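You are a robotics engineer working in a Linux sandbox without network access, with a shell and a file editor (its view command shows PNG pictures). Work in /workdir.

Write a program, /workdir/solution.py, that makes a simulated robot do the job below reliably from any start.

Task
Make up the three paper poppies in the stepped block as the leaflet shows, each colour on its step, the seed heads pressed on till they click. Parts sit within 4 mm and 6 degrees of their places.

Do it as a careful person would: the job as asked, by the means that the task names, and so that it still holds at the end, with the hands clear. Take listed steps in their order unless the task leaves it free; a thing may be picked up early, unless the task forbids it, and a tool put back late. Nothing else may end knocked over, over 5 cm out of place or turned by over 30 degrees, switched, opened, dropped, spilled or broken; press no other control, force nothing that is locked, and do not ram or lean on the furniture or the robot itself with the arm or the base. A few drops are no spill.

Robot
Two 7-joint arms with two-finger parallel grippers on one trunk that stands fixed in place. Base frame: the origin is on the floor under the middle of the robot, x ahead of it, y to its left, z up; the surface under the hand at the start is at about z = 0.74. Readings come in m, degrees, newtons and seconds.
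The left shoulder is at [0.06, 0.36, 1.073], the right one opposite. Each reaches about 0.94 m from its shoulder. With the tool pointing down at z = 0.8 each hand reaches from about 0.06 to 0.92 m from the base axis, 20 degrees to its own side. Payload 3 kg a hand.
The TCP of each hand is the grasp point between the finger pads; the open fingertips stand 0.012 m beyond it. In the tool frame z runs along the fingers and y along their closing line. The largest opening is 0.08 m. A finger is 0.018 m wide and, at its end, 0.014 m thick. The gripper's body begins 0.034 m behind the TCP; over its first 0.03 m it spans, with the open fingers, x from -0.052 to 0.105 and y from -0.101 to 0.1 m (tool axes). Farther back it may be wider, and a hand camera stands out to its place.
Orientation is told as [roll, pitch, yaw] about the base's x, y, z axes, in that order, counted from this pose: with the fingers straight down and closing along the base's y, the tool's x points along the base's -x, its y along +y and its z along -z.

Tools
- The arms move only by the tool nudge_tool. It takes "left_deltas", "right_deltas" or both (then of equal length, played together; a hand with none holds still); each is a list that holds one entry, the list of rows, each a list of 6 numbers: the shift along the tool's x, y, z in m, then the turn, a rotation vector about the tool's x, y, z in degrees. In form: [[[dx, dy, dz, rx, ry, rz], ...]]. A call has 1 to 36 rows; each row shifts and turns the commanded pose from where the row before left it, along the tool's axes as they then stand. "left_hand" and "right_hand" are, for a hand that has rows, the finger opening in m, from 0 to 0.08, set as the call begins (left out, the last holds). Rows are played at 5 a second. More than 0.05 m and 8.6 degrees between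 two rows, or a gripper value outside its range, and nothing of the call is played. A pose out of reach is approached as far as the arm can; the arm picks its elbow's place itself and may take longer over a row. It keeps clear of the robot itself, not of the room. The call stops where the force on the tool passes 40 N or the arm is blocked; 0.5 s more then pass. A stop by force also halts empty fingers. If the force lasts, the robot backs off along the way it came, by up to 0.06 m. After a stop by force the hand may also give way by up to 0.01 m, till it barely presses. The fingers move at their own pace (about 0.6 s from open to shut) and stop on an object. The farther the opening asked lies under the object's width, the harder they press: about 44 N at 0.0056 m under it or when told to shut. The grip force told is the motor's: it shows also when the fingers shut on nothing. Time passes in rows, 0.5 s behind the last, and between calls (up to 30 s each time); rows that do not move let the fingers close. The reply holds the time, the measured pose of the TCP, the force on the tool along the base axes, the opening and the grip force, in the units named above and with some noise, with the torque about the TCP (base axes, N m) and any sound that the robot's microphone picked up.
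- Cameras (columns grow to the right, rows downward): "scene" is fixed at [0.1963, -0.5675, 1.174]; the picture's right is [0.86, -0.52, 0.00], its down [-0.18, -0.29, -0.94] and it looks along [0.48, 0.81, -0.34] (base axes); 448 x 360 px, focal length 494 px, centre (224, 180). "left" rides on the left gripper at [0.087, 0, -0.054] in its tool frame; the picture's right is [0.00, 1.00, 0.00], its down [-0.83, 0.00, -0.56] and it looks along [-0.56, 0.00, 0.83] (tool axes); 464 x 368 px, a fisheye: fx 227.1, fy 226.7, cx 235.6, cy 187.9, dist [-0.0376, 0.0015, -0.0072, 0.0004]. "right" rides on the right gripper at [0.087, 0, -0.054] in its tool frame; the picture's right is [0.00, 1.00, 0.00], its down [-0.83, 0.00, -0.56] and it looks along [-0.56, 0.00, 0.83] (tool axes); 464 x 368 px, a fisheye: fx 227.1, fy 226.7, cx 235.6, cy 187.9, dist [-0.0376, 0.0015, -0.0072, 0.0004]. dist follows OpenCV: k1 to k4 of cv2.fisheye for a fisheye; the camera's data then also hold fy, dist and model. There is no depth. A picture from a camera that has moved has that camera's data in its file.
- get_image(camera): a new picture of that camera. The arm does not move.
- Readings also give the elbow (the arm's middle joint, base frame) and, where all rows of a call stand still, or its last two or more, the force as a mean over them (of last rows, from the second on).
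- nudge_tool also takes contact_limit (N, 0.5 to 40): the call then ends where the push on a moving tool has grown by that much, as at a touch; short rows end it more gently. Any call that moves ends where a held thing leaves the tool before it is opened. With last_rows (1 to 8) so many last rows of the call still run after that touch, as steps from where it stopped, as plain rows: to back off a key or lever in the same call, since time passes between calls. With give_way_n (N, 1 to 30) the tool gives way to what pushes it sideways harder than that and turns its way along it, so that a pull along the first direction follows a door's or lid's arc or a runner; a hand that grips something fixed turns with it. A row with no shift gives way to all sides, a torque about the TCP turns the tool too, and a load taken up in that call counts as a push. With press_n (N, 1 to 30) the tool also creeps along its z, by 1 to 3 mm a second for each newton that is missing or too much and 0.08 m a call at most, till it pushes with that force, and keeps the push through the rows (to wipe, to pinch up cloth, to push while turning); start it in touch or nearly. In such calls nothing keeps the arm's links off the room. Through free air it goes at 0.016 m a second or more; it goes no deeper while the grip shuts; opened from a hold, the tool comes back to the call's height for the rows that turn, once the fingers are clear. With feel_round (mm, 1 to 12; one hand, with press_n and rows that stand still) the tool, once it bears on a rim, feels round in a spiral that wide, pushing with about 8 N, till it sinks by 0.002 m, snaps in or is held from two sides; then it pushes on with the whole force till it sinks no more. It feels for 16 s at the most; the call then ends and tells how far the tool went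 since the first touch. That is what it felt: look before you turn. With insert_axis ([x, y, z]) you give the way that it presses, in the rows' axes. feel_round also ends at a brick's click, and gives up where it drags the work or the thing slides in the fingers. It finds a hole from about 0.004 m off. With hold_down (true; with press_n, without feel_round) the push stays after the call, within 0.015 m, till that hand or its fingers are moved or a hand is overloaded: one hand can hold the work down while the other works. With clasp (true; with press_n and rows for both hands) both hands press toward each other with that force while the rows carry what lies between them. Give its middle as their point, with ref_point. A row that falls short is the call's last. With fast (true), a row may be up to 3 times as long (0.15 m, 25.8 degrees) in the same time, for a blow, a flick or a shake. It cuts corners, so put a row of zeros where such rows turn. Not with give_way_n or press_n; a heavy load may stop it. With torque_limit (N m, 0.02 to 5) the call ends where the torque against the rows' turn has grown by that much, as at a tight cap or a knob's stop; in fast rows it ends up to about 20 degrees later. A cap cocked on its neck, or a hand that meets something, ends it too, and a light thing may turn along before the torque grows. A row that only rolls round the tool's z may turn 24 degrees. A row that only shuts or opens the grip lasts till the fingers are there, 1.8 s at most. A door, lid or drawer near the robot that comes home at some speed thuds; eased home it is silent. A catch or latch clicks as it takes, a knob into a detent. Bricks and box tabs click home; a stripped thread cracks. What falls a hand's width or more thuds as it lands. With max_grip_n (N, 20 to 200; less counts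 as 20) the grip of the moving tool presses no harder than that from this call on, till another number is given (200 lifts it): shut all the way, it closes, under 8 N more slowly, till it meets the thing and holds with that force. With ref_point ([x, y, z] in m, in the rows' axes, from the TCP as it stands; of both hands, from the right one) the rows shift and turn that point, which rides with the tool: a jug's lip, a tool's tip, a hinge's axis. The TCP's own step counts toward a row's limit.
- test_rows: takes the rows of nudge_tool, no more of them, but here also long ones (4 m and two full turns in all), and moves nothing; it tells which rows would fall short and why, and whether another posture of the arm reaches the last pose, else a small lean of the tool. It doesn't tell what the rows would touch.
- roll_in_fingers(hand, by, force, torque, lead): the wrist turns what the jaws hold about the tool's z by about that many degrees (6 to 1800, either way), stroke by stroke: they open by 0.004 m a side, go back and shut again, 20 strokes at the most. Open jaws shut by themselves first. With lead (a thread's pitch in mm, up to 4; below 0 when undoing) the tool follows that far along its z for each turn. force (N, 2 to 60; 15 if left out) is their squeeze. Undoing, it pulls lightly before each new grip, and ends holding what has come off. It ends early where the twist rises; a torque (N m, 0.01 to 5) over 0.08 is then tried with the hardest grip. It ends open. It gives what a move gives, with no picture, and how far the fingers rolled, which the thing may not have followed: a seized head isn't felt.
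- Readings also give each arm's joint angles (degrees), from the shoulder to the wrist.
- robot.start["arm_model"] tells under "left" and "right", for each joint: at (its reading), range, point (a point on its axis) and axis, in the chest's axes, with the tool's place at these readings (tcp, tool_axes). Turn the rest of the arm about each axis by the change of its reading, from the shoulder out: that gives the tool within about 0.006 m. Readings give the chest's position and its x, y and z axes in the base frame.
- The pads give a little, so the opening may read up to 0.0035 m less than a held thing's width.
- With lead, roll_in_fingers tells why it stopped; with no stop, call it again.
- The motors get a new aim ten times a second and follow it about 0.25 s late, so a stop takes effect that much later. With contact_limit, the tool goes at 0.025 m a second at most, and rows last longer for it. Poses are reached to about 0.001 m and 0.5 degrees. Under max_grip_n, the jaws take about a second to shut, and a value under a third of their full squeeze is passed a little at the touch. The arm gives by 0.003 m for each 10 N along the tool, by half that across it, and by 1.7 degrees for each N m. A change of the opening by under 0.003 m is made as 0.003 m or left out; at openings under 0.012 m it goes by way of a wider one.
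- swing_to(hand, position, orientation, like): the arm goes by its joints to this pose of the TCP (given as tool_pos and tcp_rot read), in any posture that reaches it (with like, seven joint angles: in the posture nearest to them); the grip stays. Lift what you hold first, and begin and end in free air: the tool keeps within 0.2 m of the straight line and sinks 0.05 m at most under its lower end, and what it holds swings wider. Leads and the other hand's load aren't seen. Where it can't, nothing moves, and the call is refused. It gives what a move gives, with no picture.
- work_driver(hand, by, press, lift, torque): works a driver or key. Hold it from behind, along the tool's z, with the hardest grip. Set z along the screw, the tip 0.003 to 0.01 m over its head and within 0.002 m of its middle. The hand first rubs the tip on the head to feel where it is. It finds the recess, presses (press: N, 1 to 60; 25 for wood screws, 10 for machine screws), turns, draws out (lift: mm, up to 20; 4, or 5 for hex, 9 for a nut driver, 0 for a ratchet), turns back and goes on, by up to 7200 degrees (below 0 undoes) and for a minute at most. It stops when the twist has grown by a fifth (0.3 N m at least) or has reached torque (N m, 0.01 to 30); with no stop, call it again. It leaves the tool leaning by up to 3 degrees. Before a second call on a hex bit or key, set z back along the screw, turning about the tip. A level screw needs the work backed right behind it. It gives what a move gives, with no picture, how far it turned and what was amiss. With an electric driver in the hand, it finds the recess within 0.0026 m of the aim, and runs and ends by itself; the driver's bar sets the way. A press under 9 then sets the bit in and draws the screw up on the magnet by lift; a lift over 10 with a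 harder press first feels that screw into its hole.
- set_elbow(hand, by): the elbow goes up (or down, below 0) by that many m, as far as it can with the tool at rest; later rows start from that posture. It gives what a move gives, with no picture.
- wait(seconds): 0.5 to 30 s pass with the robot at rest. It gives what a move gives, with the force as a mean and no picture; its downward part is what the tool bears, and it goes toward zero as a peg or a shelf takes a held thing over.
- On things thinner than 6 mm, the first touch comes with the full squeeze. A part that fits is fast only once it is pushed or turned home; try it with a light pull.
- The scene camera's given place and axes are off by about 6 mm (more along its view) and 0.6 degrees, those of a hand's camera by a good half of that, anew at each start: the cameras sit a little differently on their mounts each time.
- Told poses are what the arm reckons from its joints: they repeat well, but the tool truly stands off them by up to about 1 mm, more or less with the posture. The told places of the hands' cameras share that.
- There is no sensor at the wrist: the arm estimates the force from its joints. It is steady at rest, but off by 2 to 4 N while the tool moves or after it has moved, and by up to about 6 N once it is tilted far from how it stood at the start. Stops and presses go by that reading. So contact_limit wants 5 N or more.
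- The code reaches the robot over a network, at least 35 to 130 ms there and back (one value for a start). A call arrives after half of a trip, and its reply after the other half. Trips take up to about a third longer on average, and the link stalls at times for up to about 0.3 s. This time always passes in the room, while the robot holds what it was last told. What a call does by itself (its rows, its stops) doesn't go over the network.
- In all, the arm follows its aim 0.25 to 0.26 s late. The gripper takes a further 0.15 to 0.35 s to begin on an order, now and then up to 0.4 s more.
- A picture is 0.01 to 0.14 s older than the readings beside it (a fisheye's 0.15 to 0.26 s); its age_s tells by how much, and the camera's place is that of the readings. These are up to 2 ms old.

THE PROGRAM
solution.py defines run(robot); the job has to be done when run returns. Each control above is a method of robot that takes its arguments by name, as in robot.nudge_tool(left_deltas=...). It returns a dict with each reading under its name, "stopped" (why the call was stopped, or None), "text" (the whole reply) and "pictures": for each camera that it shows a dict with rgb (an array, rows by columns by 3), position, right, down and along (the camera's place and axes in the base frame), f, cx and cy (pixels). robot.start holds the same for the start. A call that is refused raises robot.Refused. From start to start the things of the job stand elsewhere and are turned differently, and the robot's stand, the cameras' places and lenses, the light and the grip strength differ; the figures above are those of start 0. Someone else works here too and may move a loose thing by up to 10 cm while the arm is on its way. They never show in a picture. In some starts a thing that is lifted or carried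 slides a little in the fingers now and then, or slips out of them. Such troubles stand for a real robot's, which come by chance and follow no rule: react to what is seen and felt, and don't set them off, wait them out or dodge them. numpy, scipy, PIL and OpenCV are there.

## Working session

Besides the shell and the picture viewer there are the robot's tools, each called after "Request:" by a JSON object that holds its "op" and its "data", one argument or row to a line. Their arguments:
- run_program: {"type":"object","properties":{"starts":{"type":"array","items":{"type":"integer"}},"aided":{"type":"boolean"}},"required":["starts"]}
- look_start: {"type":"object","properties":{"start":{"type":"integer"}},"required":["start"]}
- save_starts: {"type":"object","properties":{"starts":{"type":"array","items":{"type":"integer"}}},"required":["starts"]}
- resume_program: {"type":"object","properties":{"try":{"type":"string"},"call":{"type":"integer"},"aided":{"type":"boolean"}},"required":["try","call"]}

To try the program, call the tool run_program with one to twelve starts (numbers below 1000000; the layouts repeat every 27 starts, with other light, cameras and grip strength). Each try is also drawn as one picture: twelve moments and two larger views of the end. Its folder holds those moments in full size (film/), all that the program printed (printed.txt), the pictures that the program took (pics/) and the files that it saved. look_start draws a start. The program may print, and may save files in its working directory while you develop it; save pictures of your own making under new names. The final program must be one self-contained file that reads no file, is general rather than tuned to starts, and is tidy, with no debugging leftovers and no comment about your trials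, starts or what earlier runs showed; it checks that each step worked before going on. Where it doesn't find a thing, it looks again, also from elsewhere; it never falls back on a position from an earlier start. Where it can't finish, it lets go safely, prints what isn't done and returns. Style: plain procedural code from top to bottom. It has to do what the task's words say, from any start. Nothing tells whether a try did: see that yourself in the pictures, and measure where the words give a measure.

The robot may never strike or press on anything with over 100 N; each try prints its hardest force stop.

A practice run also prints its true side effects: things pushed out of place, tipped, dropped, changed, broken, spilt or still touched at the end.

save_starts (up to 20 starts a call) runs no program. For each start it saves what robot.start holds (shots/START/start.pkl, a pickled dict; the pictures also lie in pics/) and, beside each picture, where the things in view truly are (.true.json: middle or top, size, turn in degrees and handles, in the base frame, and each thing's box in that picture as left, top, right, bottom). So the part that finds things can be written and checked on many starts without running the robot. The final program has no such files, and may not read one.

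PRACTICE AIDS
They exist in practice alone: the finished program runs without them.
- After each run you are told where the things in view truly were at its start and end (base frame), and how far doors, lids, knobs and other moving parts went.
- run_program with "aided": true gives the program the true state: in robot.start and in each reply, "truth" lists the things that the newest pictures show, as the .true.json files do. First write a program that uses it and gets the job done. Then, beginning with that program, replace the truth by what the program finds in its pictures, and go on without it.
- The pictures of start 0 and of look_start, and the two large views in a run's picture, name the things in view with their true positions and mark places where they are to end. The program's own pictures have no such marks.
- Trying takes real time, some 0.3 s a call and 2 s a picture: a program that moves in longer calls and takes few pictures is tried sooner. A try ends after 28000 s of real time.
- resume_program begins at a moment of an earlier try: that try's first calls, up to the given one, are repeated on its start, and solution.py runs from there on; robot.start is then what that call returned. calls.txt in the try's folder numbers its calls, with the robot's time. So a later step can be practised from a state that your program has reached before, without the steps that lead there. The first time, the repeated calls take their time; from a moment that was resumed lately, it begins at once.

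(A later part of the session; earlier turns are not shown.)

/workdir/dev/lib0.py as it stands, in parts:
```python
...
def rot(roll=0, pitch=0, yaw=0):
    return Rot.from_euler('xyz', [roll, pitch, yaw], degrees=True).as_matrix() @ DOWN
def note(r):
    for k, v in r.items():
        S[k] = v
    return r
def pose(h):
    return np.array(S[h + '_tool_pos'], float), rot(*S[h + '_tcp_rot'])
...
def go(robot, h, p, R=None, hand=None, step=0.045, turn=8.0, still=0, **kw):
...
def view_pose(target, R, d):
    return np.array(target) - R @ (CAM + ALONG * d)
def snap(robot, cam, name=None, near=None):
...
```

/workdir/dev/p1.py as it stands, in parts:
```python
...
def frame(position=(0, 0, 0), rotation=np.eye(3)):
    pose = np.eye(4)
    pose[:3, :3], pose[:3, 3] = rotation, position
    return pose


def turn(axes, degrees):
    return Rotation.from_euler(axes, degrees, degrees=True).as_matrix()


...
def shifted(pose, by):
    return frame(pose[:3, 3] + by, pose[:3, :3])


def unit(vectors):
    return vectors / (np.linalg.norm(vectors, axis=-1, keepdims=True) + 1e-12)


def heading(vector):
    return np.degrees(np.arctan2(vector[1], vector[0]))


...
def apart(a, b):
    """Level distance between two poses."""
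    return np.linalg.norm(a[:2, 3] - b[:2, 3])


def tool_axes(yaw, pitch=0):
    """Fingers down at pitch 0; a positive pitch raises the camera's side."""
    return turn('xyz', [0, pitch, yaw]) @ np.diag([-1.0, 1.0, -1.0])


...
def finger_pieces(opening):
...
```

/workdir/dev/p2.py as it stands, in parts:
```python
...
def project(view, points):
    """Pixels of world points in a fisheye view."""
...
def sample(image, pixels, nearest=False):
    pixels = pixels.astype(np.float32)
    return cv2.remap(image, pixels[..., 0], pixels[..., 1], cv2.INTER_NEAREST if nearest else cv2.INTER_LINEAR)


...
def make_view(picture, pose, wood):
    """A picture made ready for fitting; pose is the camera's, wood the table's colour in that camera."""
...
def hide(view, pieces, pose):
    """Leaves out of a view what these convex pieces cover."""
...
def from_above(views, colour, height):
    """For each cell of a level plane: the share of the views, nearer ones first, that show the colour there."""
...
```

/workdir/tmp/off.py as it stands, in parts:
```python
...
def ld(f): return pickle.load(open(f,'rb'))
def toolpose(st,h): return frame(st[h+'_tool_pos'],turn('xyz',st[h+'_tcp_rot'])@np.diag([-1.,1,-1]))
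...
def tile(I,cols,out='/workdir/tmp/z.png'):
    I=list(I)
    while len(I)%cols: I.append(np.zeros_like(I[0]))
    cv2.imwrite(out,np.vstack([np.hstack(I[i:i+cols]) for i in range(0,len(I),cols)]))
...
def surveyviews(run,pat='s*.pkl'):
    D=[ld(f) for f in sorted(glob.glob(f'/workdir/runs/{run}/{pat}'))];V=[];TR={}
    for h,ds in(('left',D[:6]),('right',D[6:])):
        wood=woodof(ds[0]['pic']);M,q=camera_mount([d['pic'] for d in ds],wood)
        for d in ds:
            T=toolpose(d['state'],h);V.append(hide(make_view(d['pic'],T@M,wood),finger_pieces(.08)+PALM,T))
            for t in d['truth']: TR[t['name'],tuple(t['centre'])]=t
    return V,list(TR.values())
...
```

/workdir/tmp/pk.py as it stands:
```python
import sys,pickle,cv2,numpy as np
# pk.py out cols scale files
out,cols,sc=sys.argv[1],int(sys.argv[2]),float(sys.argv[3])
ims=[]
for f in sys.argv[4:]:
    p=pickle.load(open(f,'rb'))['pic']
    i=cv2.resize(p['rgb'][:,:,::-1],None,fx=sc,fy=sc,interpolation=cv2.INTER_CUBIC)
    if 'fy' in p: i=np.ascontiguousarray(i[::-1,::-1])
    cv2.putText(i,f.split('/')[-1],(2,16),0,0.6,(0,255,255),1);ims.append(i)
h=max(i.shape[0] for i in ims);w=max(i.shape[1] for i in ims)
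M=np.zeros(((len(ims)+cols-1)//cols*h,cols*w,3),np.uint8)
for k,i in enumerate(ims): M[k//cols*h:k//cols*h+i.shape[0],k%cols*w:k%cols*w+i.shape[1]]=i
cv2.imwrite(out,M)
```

View /workdir/tmp/z.png

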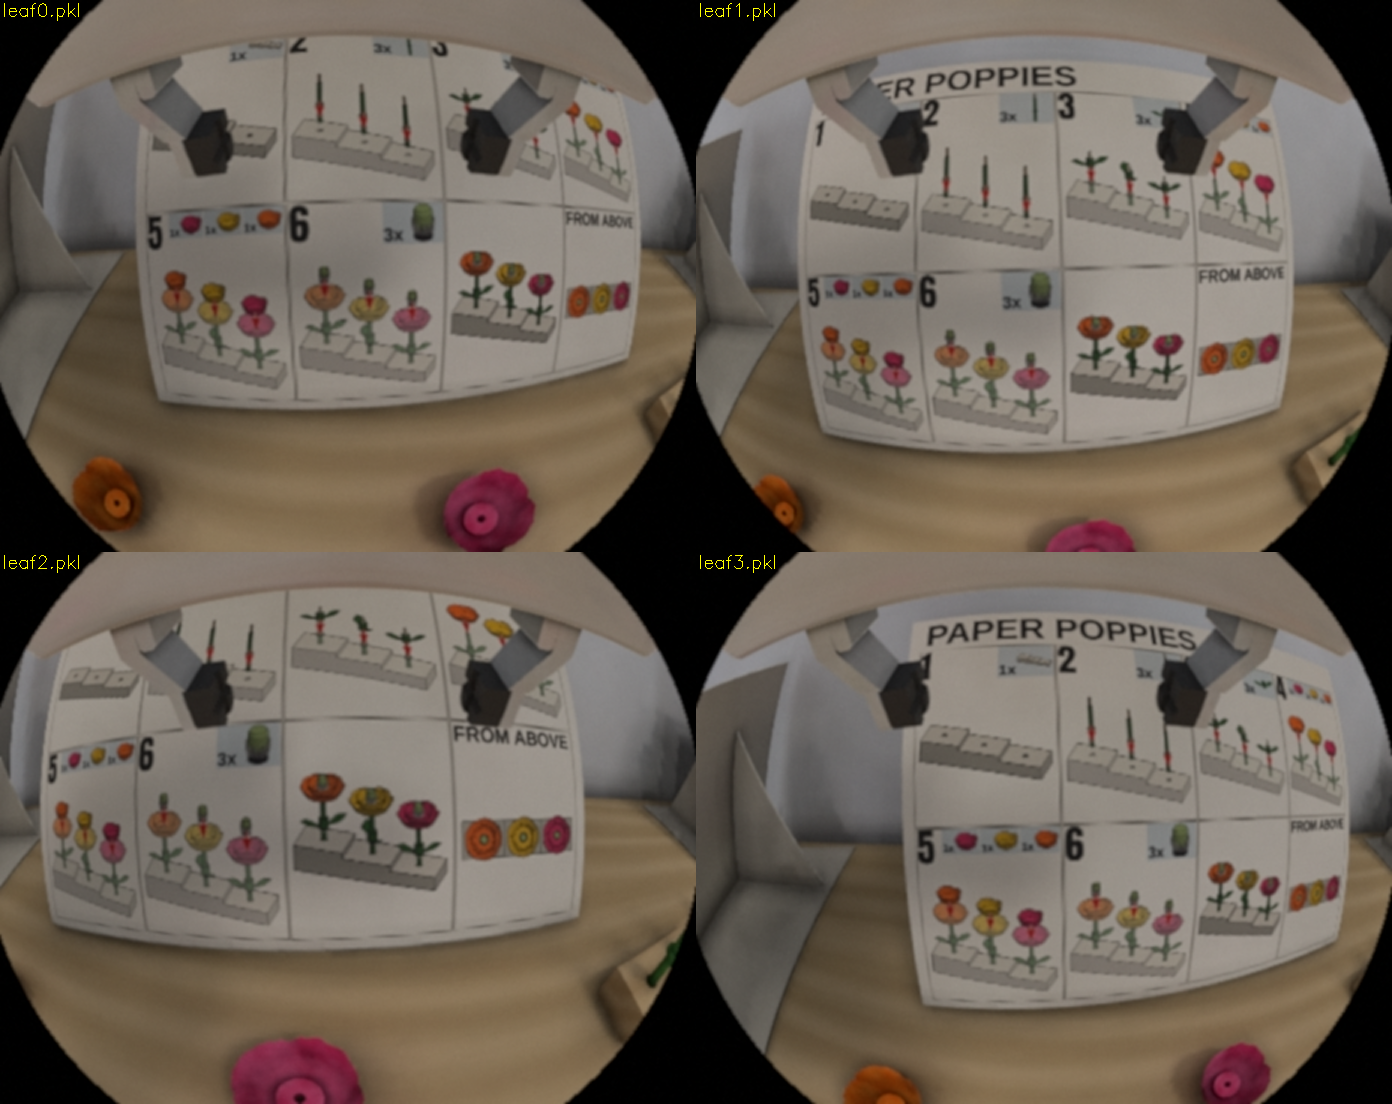

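View /workdir/tmp/lay.png

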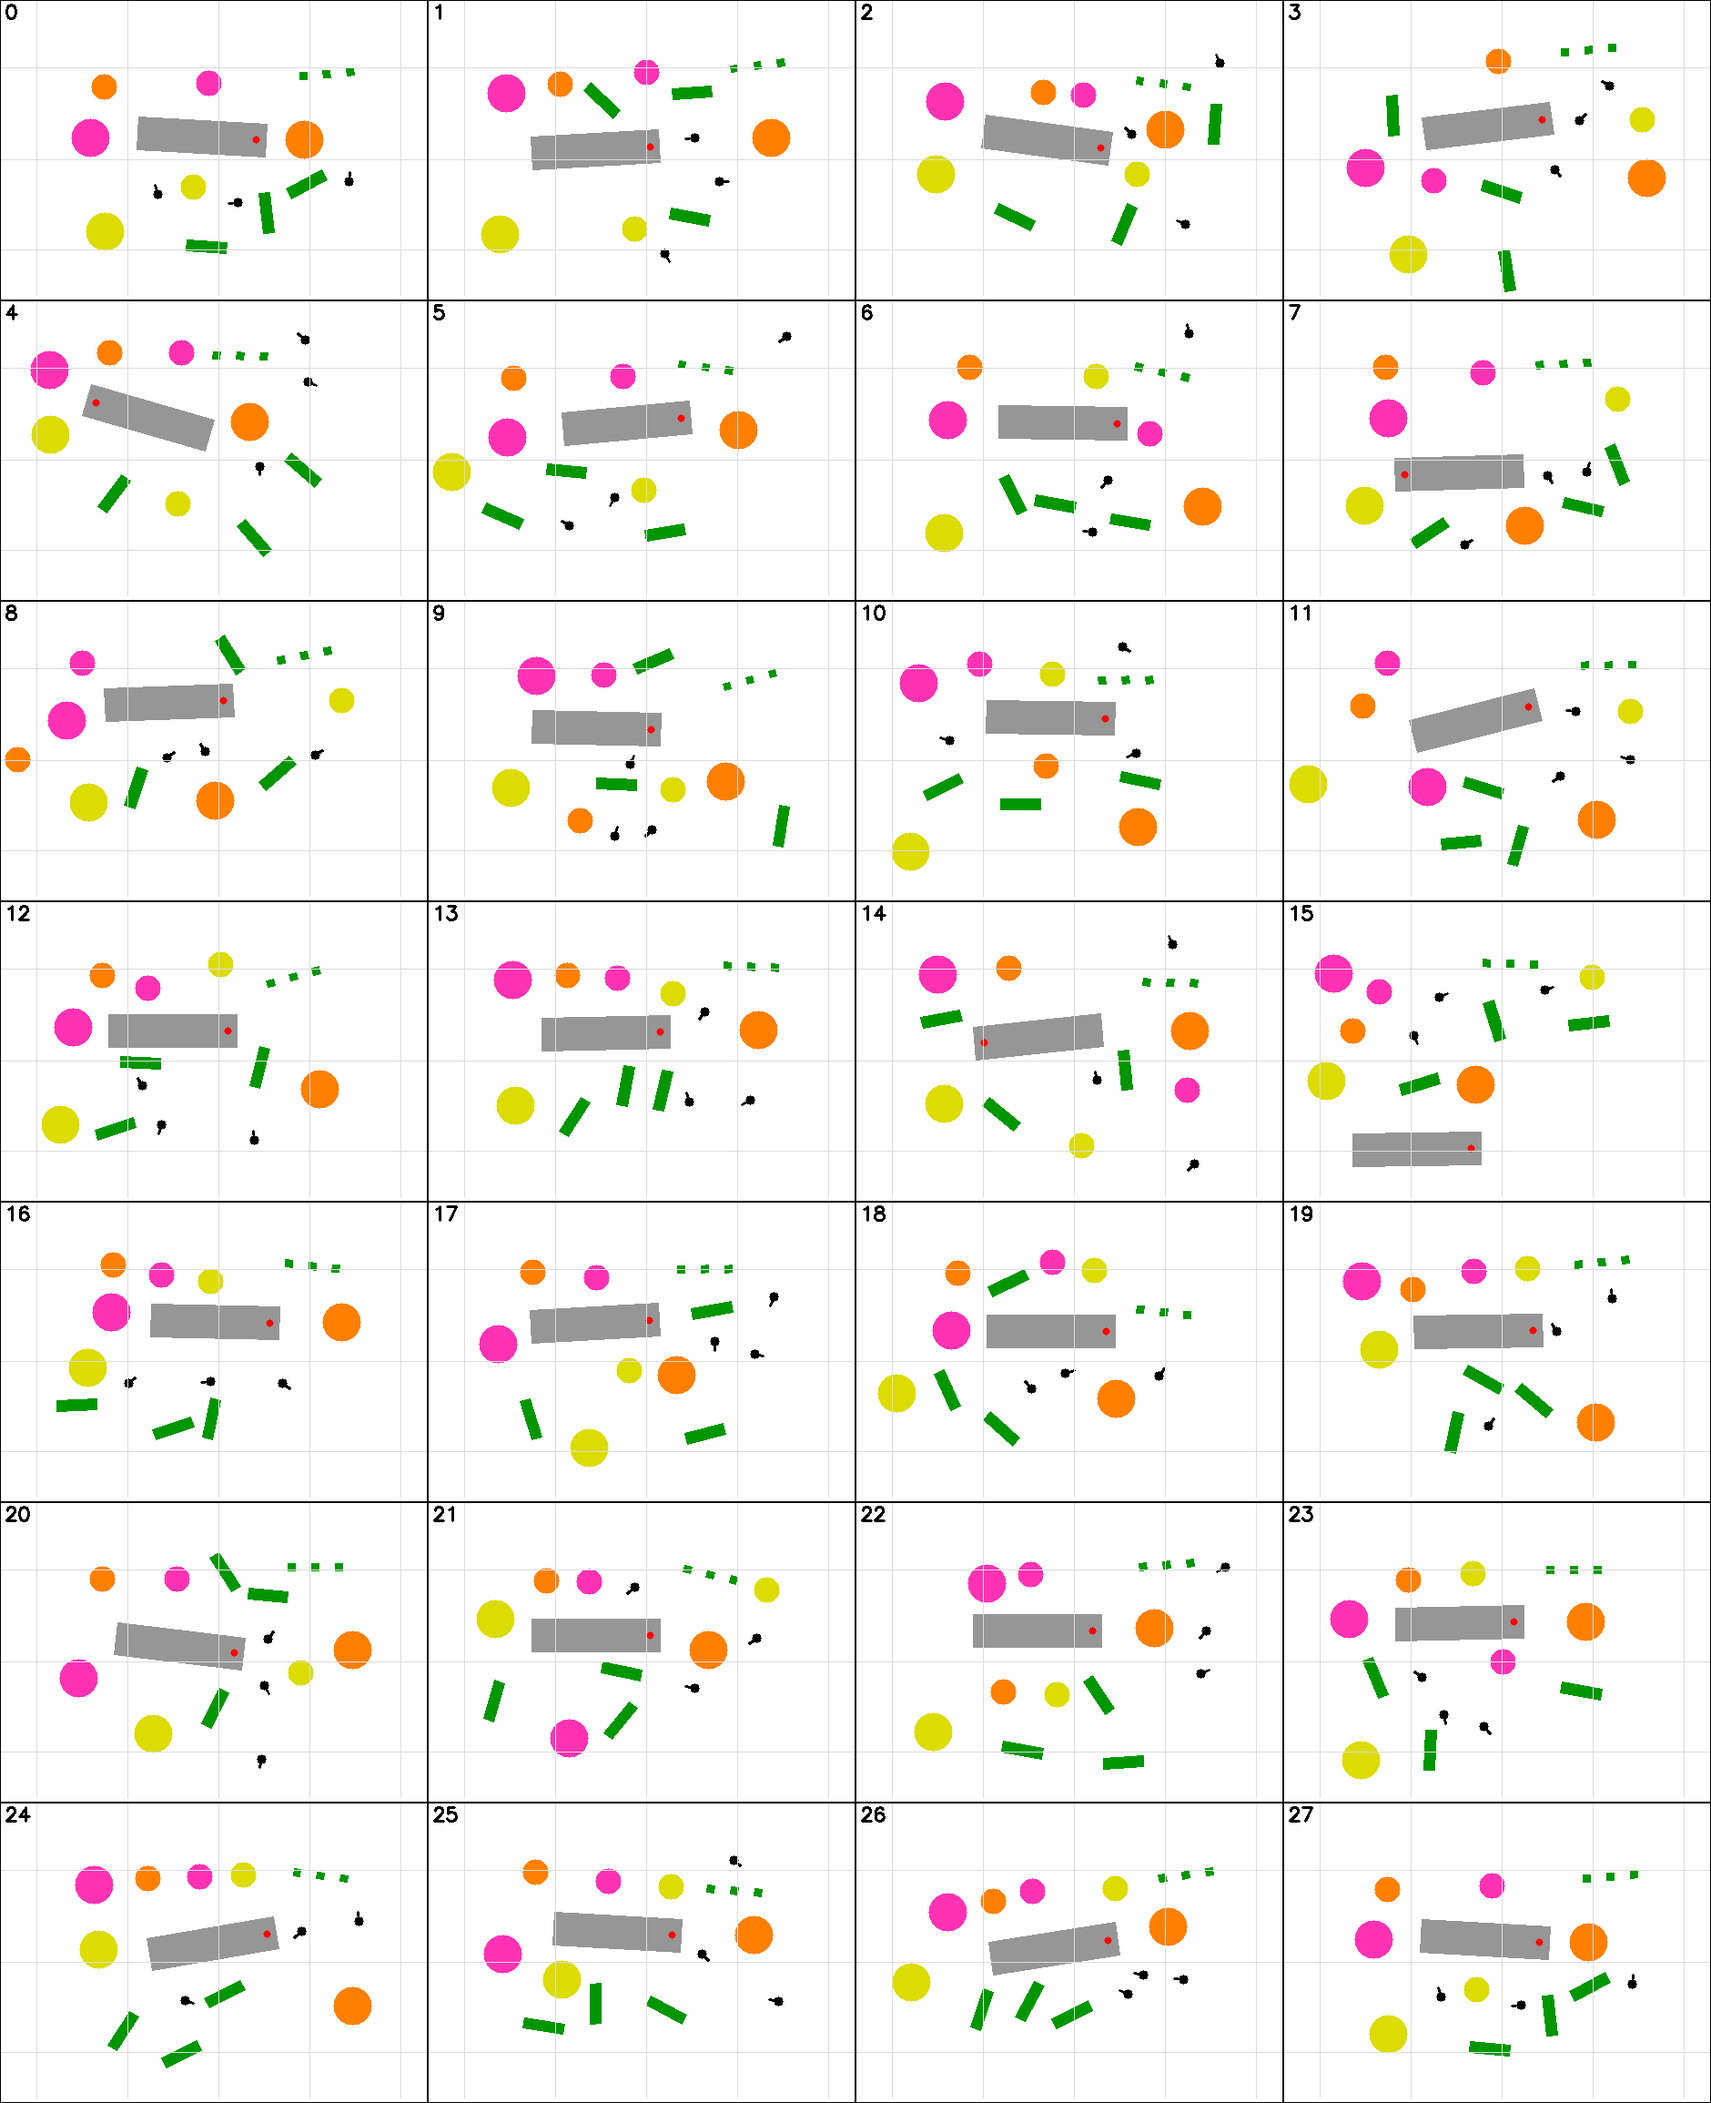

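```bash
cd /workdir && cat > tmp/lf.py <<'E'
import sys; sys.path.insert(0,'/workdir/tmp')
from off import *
ds=[ld(f'/workdir/runs/014_start27/leaf{k}.pkl') for k in range(4)]
# triangulate some leaflet corners (pixel coords in the flipped 1.5x montage)
def ray(d,u,v):
    p=d['pic'];T=toolpose(d['state'],'left')@CAMERA
    u=463-u/1.5;v=367-v/1.5
    n=cv2.fisheye.undistortPoints(np.array([[[u,v]]],float),np.array([[p['f'],0,p['cx']],[0,p['fy'],p['cy']],[0,0,1]]),np.array(p['dist']))[0,0]
    return T[:3,3],unit(T[:3,:3]@[*n,1])
def tri(obs):
    A=np.zeros((3,3));b=np.zeros(3)
    for k,u,v in obs:
        o,r=ray(ds[k],u-696*(k%2),v-552*(k//2));P=np.eye(3)-np.outer(r,r);A+=P;b+=P@o
    return np.linalg.solve(A,b)
np.set_printoptions(precision=3)
print('BL',tri([(0,160,403),(1,822,434),(2,52,927),(3,923,1007)]))
print('BR',tri([(0,628,360),(1,1281,409),(2,580,917),(3,1338,941)]))
print('yellow above',tri([(0,600,298),(1,1243,355),(2,523,837),(3,1317,892)]))
print('final yellow',tri([(0,511,274),(1,1133,335),(2,372,800),(3,1248,878)]))
print('3 mid',tri([(1,1128,170),(2,362,622),(3,1243,735)]))
E
python3 tmp/lf.py
```

```text
BL [0.857 0.44  0.74 ]
BR [0.869 0.022 0.749]
yellow above [0.902 0.081 0.802]
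final yellow [0.912 0.181 0.823]
3 mid [0.968 0.185 0.925]
```

```bash
cd /workdir && cat > dev/e9.py <<'E'
def run(robot):
    note(robot.start)
    h='left'
    go(robot,'right',[0.45,-0.4,1.05],rot())
    R=rot(0,-30,0)
    go(robot,h,[0.8,0.2,1.0],R)
    for k,T in enumerate(((0.909,0.18,0.815),(0.904,0.115,0.807),(0.908,0.28,0.815),(0.95,0.185,0.89))):
        p=view_pose(T,R,0.118)
        go(robot,h,p,R,still=2,contact_limit=6,step=0.01);snap(robot,h,'leaf%d'%k)
E
cat dev/lib0.py dev/e9.py > solution.py
```

```text
(no output)
```

Request:
{"op": "run_program", "data": {
  "starts": [27],
  "aided": true
}}

```text
start 27: the program ran to its end; ended at 30 s after 10 calls; force stops 0; side effects: none; picture: runs/015_start27/film.png
truly, at the start (base frame, m): stepped block middle [0.649, 0.236, 0.767], turned -93.0 degrees; poppy stem middle [0.783, 0.013, 0.814], turned -85.0 degrees; leaf collar middle [0.482, 0.094, 0.751], turned -173.0 degrees; large orange petal cup middle [0.643, 0.01, 0.754], turned 101.0 degrees; small orange petal cup middle [0.758, 0.451, 0.753], turned -163.0 degrees; poppy stem middle [0.787, -0.039, 0.814], turned -85.0 degrees; leaf collar middle [0.545, 0.006, 0.751], turned 119.0 degrees; large yellow petal cup middle [0.441, 0.45, 0.754], turned 124.0 degrees; small yellow petal cup middle [0.538, 0.256, 0.753], turned 4.0 degrees; poppy stem middle [0.792, -0.091, 0.814], turned -85.0 degrees; leaf collar middle [0.409, 0.226, 0.751], turned 86.0 degrees; large pink petal cup middle [0.648, 0.482, 0.754], turned 48.0 degrees; small pink petal cup middle [0.766, 0.221, 0.753], turned -38.0 degrees; seed head middle [0.523, 0.333, 0.749], turned 15.0 degrees; seed head middle [0.505, 0.157, 0.749],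 turned 93.0 degrees; seed head middle [0.551, -0.087, 0.749], turned -5.0 degrees
truly, at the end (base frame, m): stepped block middle [0.649, 0.236, 0.767], turned -93.0 degrees; poppy stem middle [0.783, 0.013, 0.814], turned -85.0 degrees; leaf collar middle [0.482, 0.094, 0.751], turned -173.0 degrees; large orange petal cup middle [0.643, 0.01, 0.754], turned 101.0 degrees; small orange petal cup middle [0.758, 0.451, 0.753], turned -163.0 degrees; poppy stem middle [0.787, -0.039, 0.814], turned -85.0 degrees; leaf collar middle [0.545, 0.006, 0.751], turned 119.0 degrees; large yellow petal cup middle [0.441, 0.45, 0.754], turned 124.0 degrees; small yellow petal cup middle [0.538, 0.256, 0.753], turned 4.0 degrees; poppy stem middle [0.792, -0.091, 0.814], turned -85.0 degrees; leaf collar middle [0.409, 0.226, 0.751], turned 86.0 degrees; large pink petal cup middle [0.648, 0.482, 0.754], turned 48.0 degrees; small pink petal cup middle [0.766, 0.221, 0.753], turned -38.0 degrees; seed head middle [0.523, 0.333, 0.749], turned 15.0 degrees; seed head middle [0.505, 0.157, 0.749], turned 93.0 degrees; seed head middle [0.551, -0.087, 0.749], turned -5.0 degrees
go r [ 0.45 -0.4   1.05] err [-0.3 -0.2 -0.6] 0.17 F [-0.7, 0.4, 1.3] op 0.08 0.0  
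go l [0.8 0.2 1. ] err [-0.3 -0.3 -0.4] 0.44 F [0.5, 0.3, -0.6] op 0.08 0.0  
go l [0.9051 0.18   0.8629] err [-1.6  0.2  0.1] 0.14 F [-0.5, 1.3, -1.7] op 0.08 0.1  
go l [0.9001 0.115  0.8549] err [-1.7  0.7  0.2] 0.14 F [0.5, 1.4, -0.3] op 0.08 0.0  
go l [0.9041 0.28   0.8629] err [-2.4  0.3  0.3] 0.14 F [1.3, -0.1, -0.6] op 0.08 0.0  
go l [0.9461 0.185  0.9379] err [-5.4  4.5 -3.2] 0.14 F [0.8, 1.9, -0.9] op 0.08 0.0  ['left hand out of reach, approached as far as the arm can: row 13 (row 13: the arm is stretched; short by 0.007 m and 0.0 degrees)']
```

```bash
cd /workdir && cat > tmp/lf2.py <<'E'
import sys; sys.path.insert(0,'/workdir/tmp')
from off import *
ds=[ld(f'/workdir/runs/015_start27/leaf{k}.pkl') for k in range(4)]
O=np.array([0.862,0.23,0.745]);ex=unit(np.array([0.012,-0.418,0]));ey=unit(np.array([0.5,0.0143,0.866]))
I=[]
for d,c,sp in zip([ds[0],ds[1],ds[2],ds[3]],((0.05,0.085),(0.15,0.068),(-0.05,0.085),(0.045,0.19)),(0.11,0.1,0.11,0.11)):
    p=d['pic'];v=make_view(p,toolpose(d['state'],'left')@CAMERA,np.ones(3))
    n=800;u,w=np.meshgrid(np.linspace(-sp/2,sp/2,n),np.linspace(sp/2,-sp/2,n))
    P=O+(u+c[0])[...,None]*ex+(w+c[1])[...,None]*ey
    m=project(v,P).astype(np.float32)
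    im=cv2.remap(p['rgb'],m[...,0],m[...,1],cv2.INTER_LANCZOS4).astype(np.float32)
    im=im+1.0*(im-cv2.GaussianBlur(im,(0,0),8))
    I.append(np.clip(im*1.7,0,255).astype(np.uint8)[:,:,::-1])
tile(I,2)
E
python3 tmp/lf2.py
```

```text
(no output)
```

View /workdir/tmp/z.png

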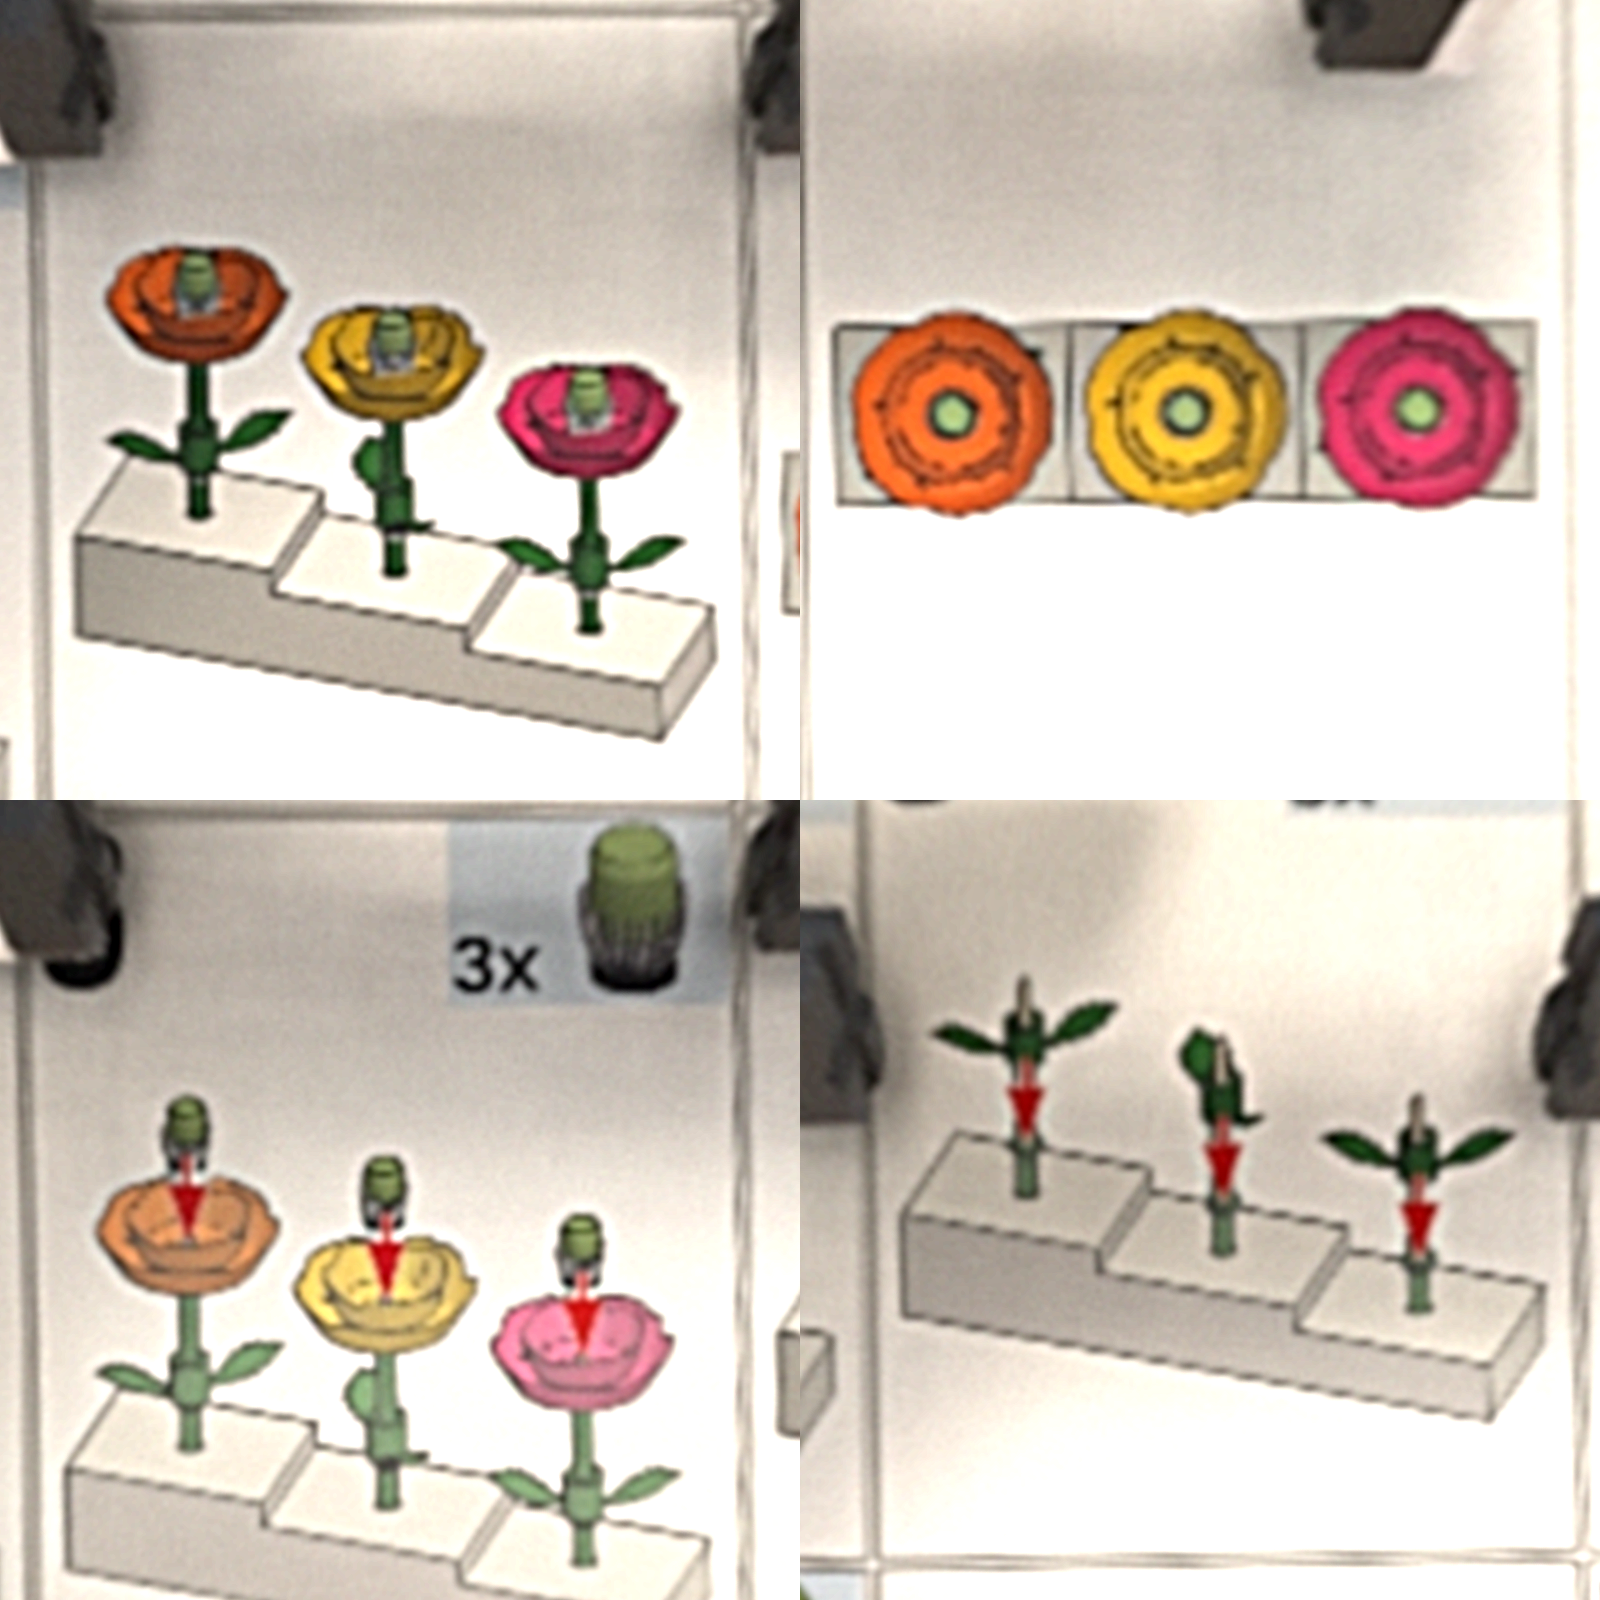

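```bash
cd /workdir; ls runs/010_start0/*.pkl runs/011_start0/*.pkl | tr '\n' ' '; python3 tmp/pk.py tmp/z.png 3 1.2 runs/010_start0/{e0,f0,f2,g0,g2}.pkl runs/011_start0/{h2,h4,h7,h11}.pkl
```

```text
runs/010_start0/d4.pkl runs/010_start0/e0.pkl runs/010_start0/e1.pkl runs/010_start0/e2.pkl runs/010_start0/f0.pkl runs/010_start0/f1.pkl runs/010_start0/f2.pkl runs/010_start0/g0.pkl runs/010_start0/g1.pkl runs/010_start0/g2.pkl runs/011_start0/h0.pkl runs/011_start0/h1.pkl runs/011_start0/h10.pkl runs/011_start0/h11.pkl runs/011_start0/h2.pkl runs/011_start0/h3.pkl runs/011_start0/h4.pkl runs/011_start0/h5.pkl runs/011_start0/h6.pkl runs/011_start0/h7.pkl runs/011_start0/h8.pkl runs/011_start0/h9.pkl 
```

View /workdir/tmp/z.png

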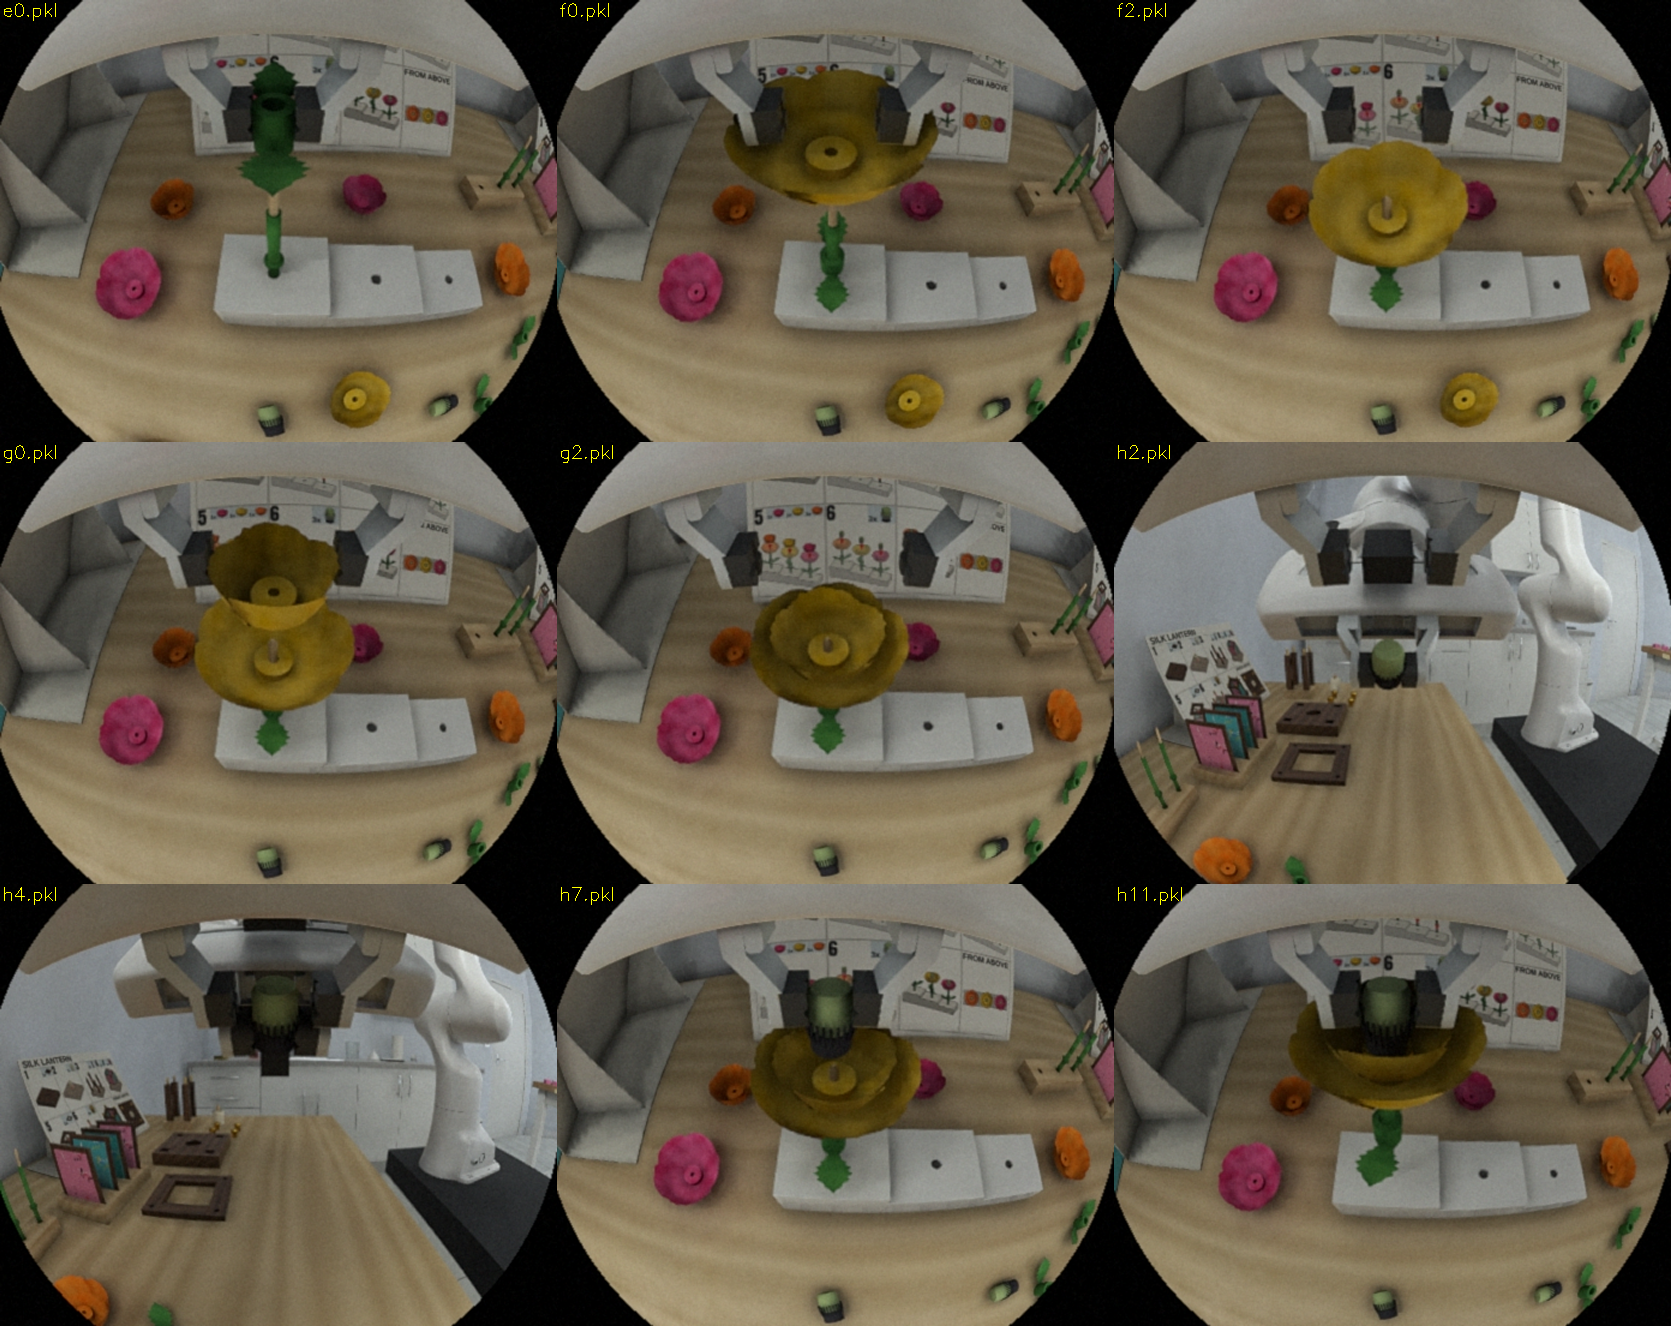

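```bash
cd /workdir && cat > dev/p3.py <<'E'
# ---------------------------------------------------------------- moving and looking

SIDE = {'left': 1, 'right': -1}
OTHER = {'left': 'right', 'right': 'left'}
CRUISE = 1.03
STILL = [[0.0] * 6]


class Trouble(Exception):
    """A step did not go as planned."""


def shoulder(hand):
    return np.array([0.06, 0.36 * SIDE[hand], 1.073])


def tool(job, hand):
    return frame(job['reply'][hand + '_tool_pos'], turn('xyz', job['reply'][hand + '_tcp_rot']) @ tool_axes(0))


def opening_of(job, hand):
    return job['reply'][hand + '_opening']


def bearing(hand, pose):
    return heading(pose[:3, 3] - shoulder(hand))


def wrist_turn(hand, pose):
    """Degrees by which the wrist is turned from the middle of its range."""
    return (heading(pose[:3, 1]) - bearing(hand, pose) + 45 * SIDE[hand] + 90) % 360 - 180


def rows_through(hand, poses, step=0.045):
    """Rows along straight lines through these poses, turning the way round that the wrist can go."""
    path = poses[:1]
    for start, goal in zip(poses, poses[1:]):
        spin = wrist_turn(hand, goal) + bearing(hand, goal) - wrist_turn(hand, start) - bearing(hand, start)
        lean = Rotation.from_matrix((turn('z', spin) @ start[:3, :3]).T @ goal[:3, :3]).as_rotvec(degrees=True)
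        shift = goal[:3, 3] - start[:3, 3]
        count = int(max(np.linalg.norm(shift) / step, (abs(spin) + np.linalg.norm(lean)) / 8)) + 1
        for t in np.arange(1, count + 1) / count:
            leaning = Rotation.from_rotvec(t * lean, degrees=True).as_matrix()
            path.append(frame(start[:3, 3] + t * shift, turn('z', t * spin) @ start[:3, :3] @ leaning))
    steps = [np.linalg.inv(a) @ b for a, b in zip(path, path[1:])]
    return [[*map(float, s[:3, 3]), *map(float, Rotation.from_matrix(s[:3, :3]).as_rotvec(degrees=True))]
            for s in steps]


def play(job, hand, rows, opening=None, **options):
    """Plays rows; returns why they were stopped, if they were."""
    if opening is not None:
        options[hand + '_hand'] = opening
    for first in range(0, len(rows), 36):
        job['reply'] = job['robot'].nudge_tool(**{hand + '_deltas': [rows[first:first + 36]]}, **options)
        job['heard'] += [line for line in job['reply']['text'].splitlines() if line.startswith('heard')]
        if job['reply']['stopped']:
            break
    return job['reply']['stopped']


def set_fingers(job, hand, opening, force=20):
    play(job, hand, STILL * 7, opening, max_grip_n=force)
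    return opening_of(job, hand)


def move(job, hand, *poses, **options):
    """Moves through free air."""
    stopped = play(job, hand, rows_through(hand, [tool(job, hand), *poses]) + STILL, **options)
    if stopped or np.linalg.norm(tool(job, hand)[:3, 3] - poses[-1][:3, 3]) > 0.012:
        raise Trouble(f'the {hand} hand did not get there: {stopped or "out of reach"}')


def settle(job, hand, goal):
    """Moves to a pose and takes out what the arm's friction leaves over."""
    for _ in range(4):
        move(job, hand, goal)
        if np.linalg.norm(tool(job, hand)[:3, 3] - goal[:3, 3]) < 0.4 * MM:
            break


def feel_to(job, hand, goal):
    """Moves slowly and stops at a touch; returns how far the hand is from the goal then."""
    play(job, hand, rows_through(hand, [tool(job, hand), goal], 0.004), contact_limit=6)
    return np.linalg.norm(tool(job, hand)[:3, 3] - goal[:3, 3])


def aloft(pose):
    return shifted(pose, UP * max(CRUISE - pose[2, 3], 0))


def travel(job, hand, goal, **options):
    """Goes up, over and down."""
    move(job, hand, aloft(tool(job, hand)), aloft(goal), **options)
    if goal[2, 3] < CRUISE:
        move(job, hand, goal)


def park(job, hand):
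    rest = frame((0.42, 0.5 * SIDE[hand], 1.05), tool_axes(0))
    if apart(tool(job, hand), rest) > 0.02:
        travel(job, hand, rest)


def in_reach(job, hand, pose):
    rows = rows_through(hand, [tool(job, hand), aloft(tool(job, hand)), aloft(pose), pose], 1)
    return len(rows) > 36 or 'every row is in reach' in job['robot'].test_rows(**{hand + '_deltas': [rows]})


def snapshot(job, hand):
    return job['robot'].get_image(camera=hand)['pictures'][hand]


def view_of(job, hand, picture, pose, opening):
    view = make_view(picture, pose @ job['mount'][hand], job['wood'][hand])
    view['tool'] = pose
    return hide(view, finger_pieces(opening) + PALM, pose)


def look(job, hand):
    return view_of(job, hand, snapshot(job, hand), tool(job, hand), opening_of(job, hand))


E
cat > tmp/walls.py <<'E'
import sys; sys.path.insert(0,'/workdir/tmp')
from off import *
I=[]
for s in (2,4,5,15):
    V,TR=surveyviews(f'013_start{s}')
    P=np.dstack([GRID,np.full(GRID.shape[:2],TABLE)])
    rgb=0;w=1e-6;bare=0
    for v in V:
        px=project(v,P);o=sample(v['open'],px,True)
        ww=o/((P-v['pose'][:3,3])**2).sum(-1)**6
        rgb=rgb+sample(v['rgb'],px)*ww[...,None];w=w+ww
        bare=bare+o*sample(v['table'],px,True)
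    im=np.clip(rgb/w[...,None]*[1.17,1,.75]*150,0,255).astype(np.uint8)[:,:,::-1].copy()
    wall=cv2.morphologyEx((bare==0).astype(np.uint8),cv2.MORPH_OPEN,np.ones((5,5),np.uint8))
    wall2=(from_above(V,'table',0)<0.15).astype(np.uint8)
    for m,c in((wall,(0,0,255)),(wall2,(255,0,0))):
        cv2.drawContours(im,cv2.findContours(m,cv2.RETR_LIST,cv2.CHAIN_APPROX_NONE)[0],-1,c,1)
    I.append(cv2.resize(im[::-1,::-1],None,fx=1.7,fy=1.7))
tile(I,2)
E
python3 tmp/walls.py
```

```text
(no output)
```

View /workdir/tmp/z.png

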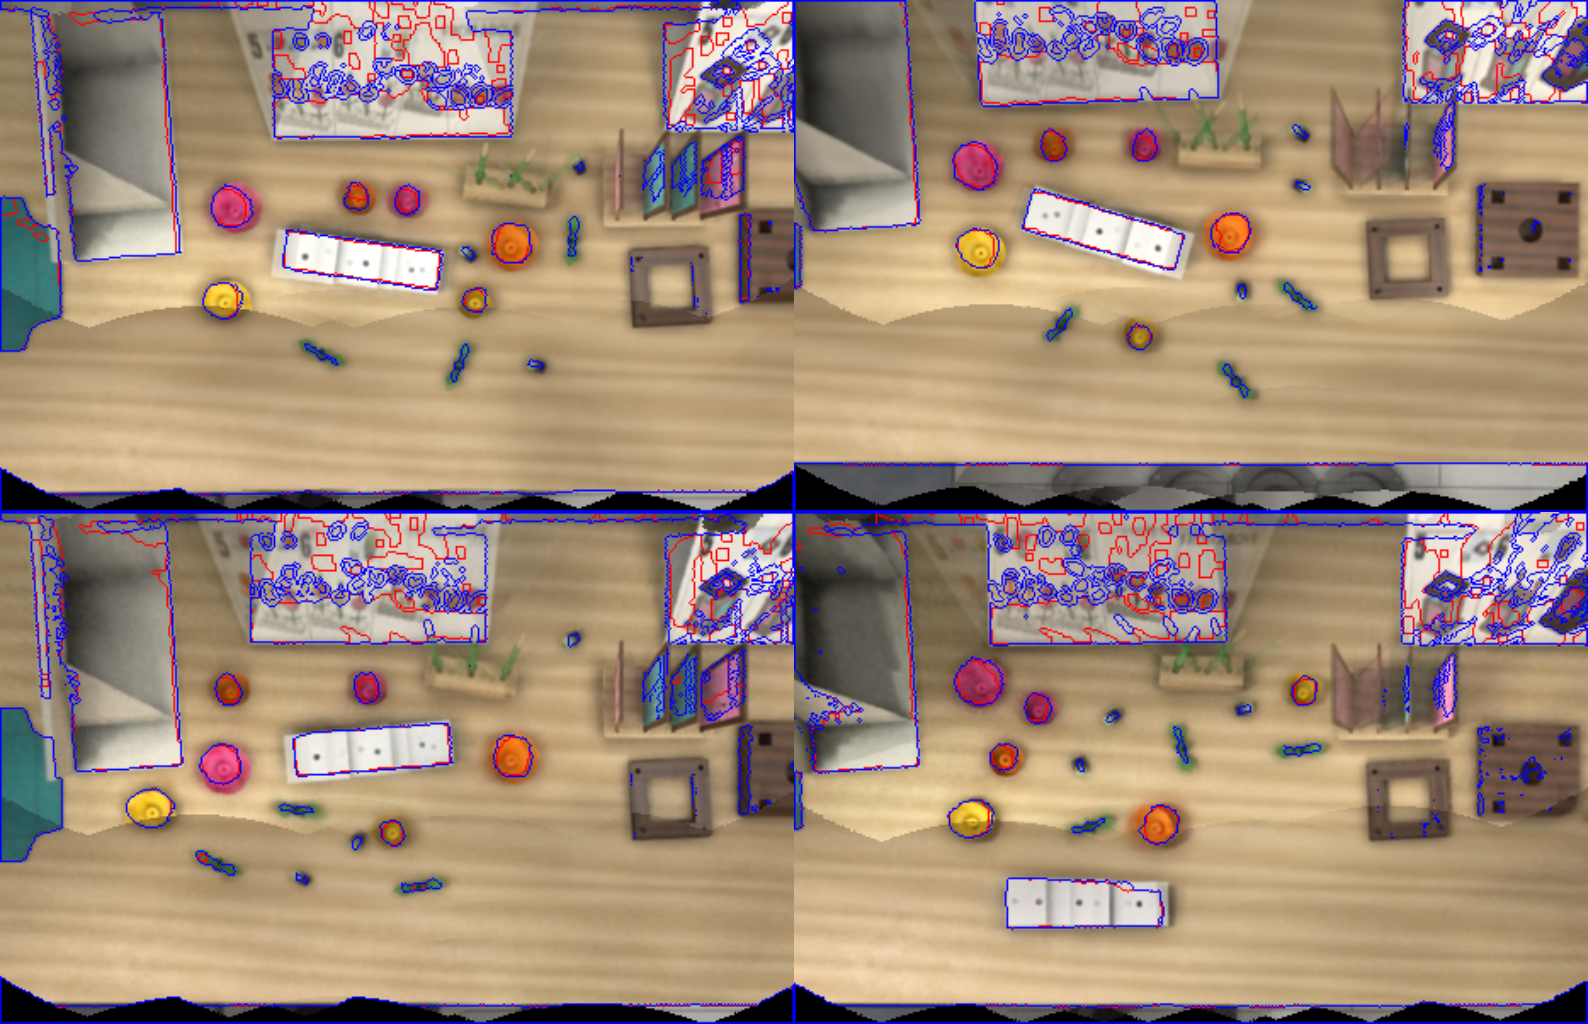

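```bash
cd /workdir && cat > tmp/walls.py <<'E'
import sys,time; sys.path.insert(0,'/workdir/tmp')
from off import *
I=[]
for s in (2,4,5,15):
    V,TR=surveyviews(f'013_start{s}')
    P=np.dstack([GRID,np.full(GRID.shape[:2],TABLE)])
    rgb=0;w=1e-6;bare=0
    for v in V:
        px=project(v,P);o=sample(v['open'],px,True)
        ww=o/((P-v['pose'][:3,3])**2).sum(-1)**6
        rgb=rgb+sample(v['rgb'],px)*ww[...,None];w=w+ww
        L=v['rgb'].mean(-1)
        v['clear']=cv2.erode(v['table']&(L>0.5)&(1-v['hole']),np.ones((5,5),np.uint8))
    im=np.clip(rgb/w[...,None]*[1.17,1,.75]*150,0,255).astype(np.uint8)[:,:,::-1].copy()
    t=time.time()
    solid=np.cumprod([from_above(V,'clear',z)==0 for z in np.arange(.04,.29,.04)],0)
    print(time.time()-t)
    H=solid.sum(0)
    col=cv2.applyColorMap((H*36).astype(np.uint8),cv2.COLORMAP_JET)
    im[H>0]=(im*.35+col*.65).astype(np.uint8)[H>0]
    I.append(cv2.resize(im[::-1,::-1],None,fx=1.7,fy=1.7))
tile(I,2)
E
python3 tmp/walls.py
```

```text
0.4890577793121338
0.5256495475769043
0.47254371643066406
0.5113441944122314
```

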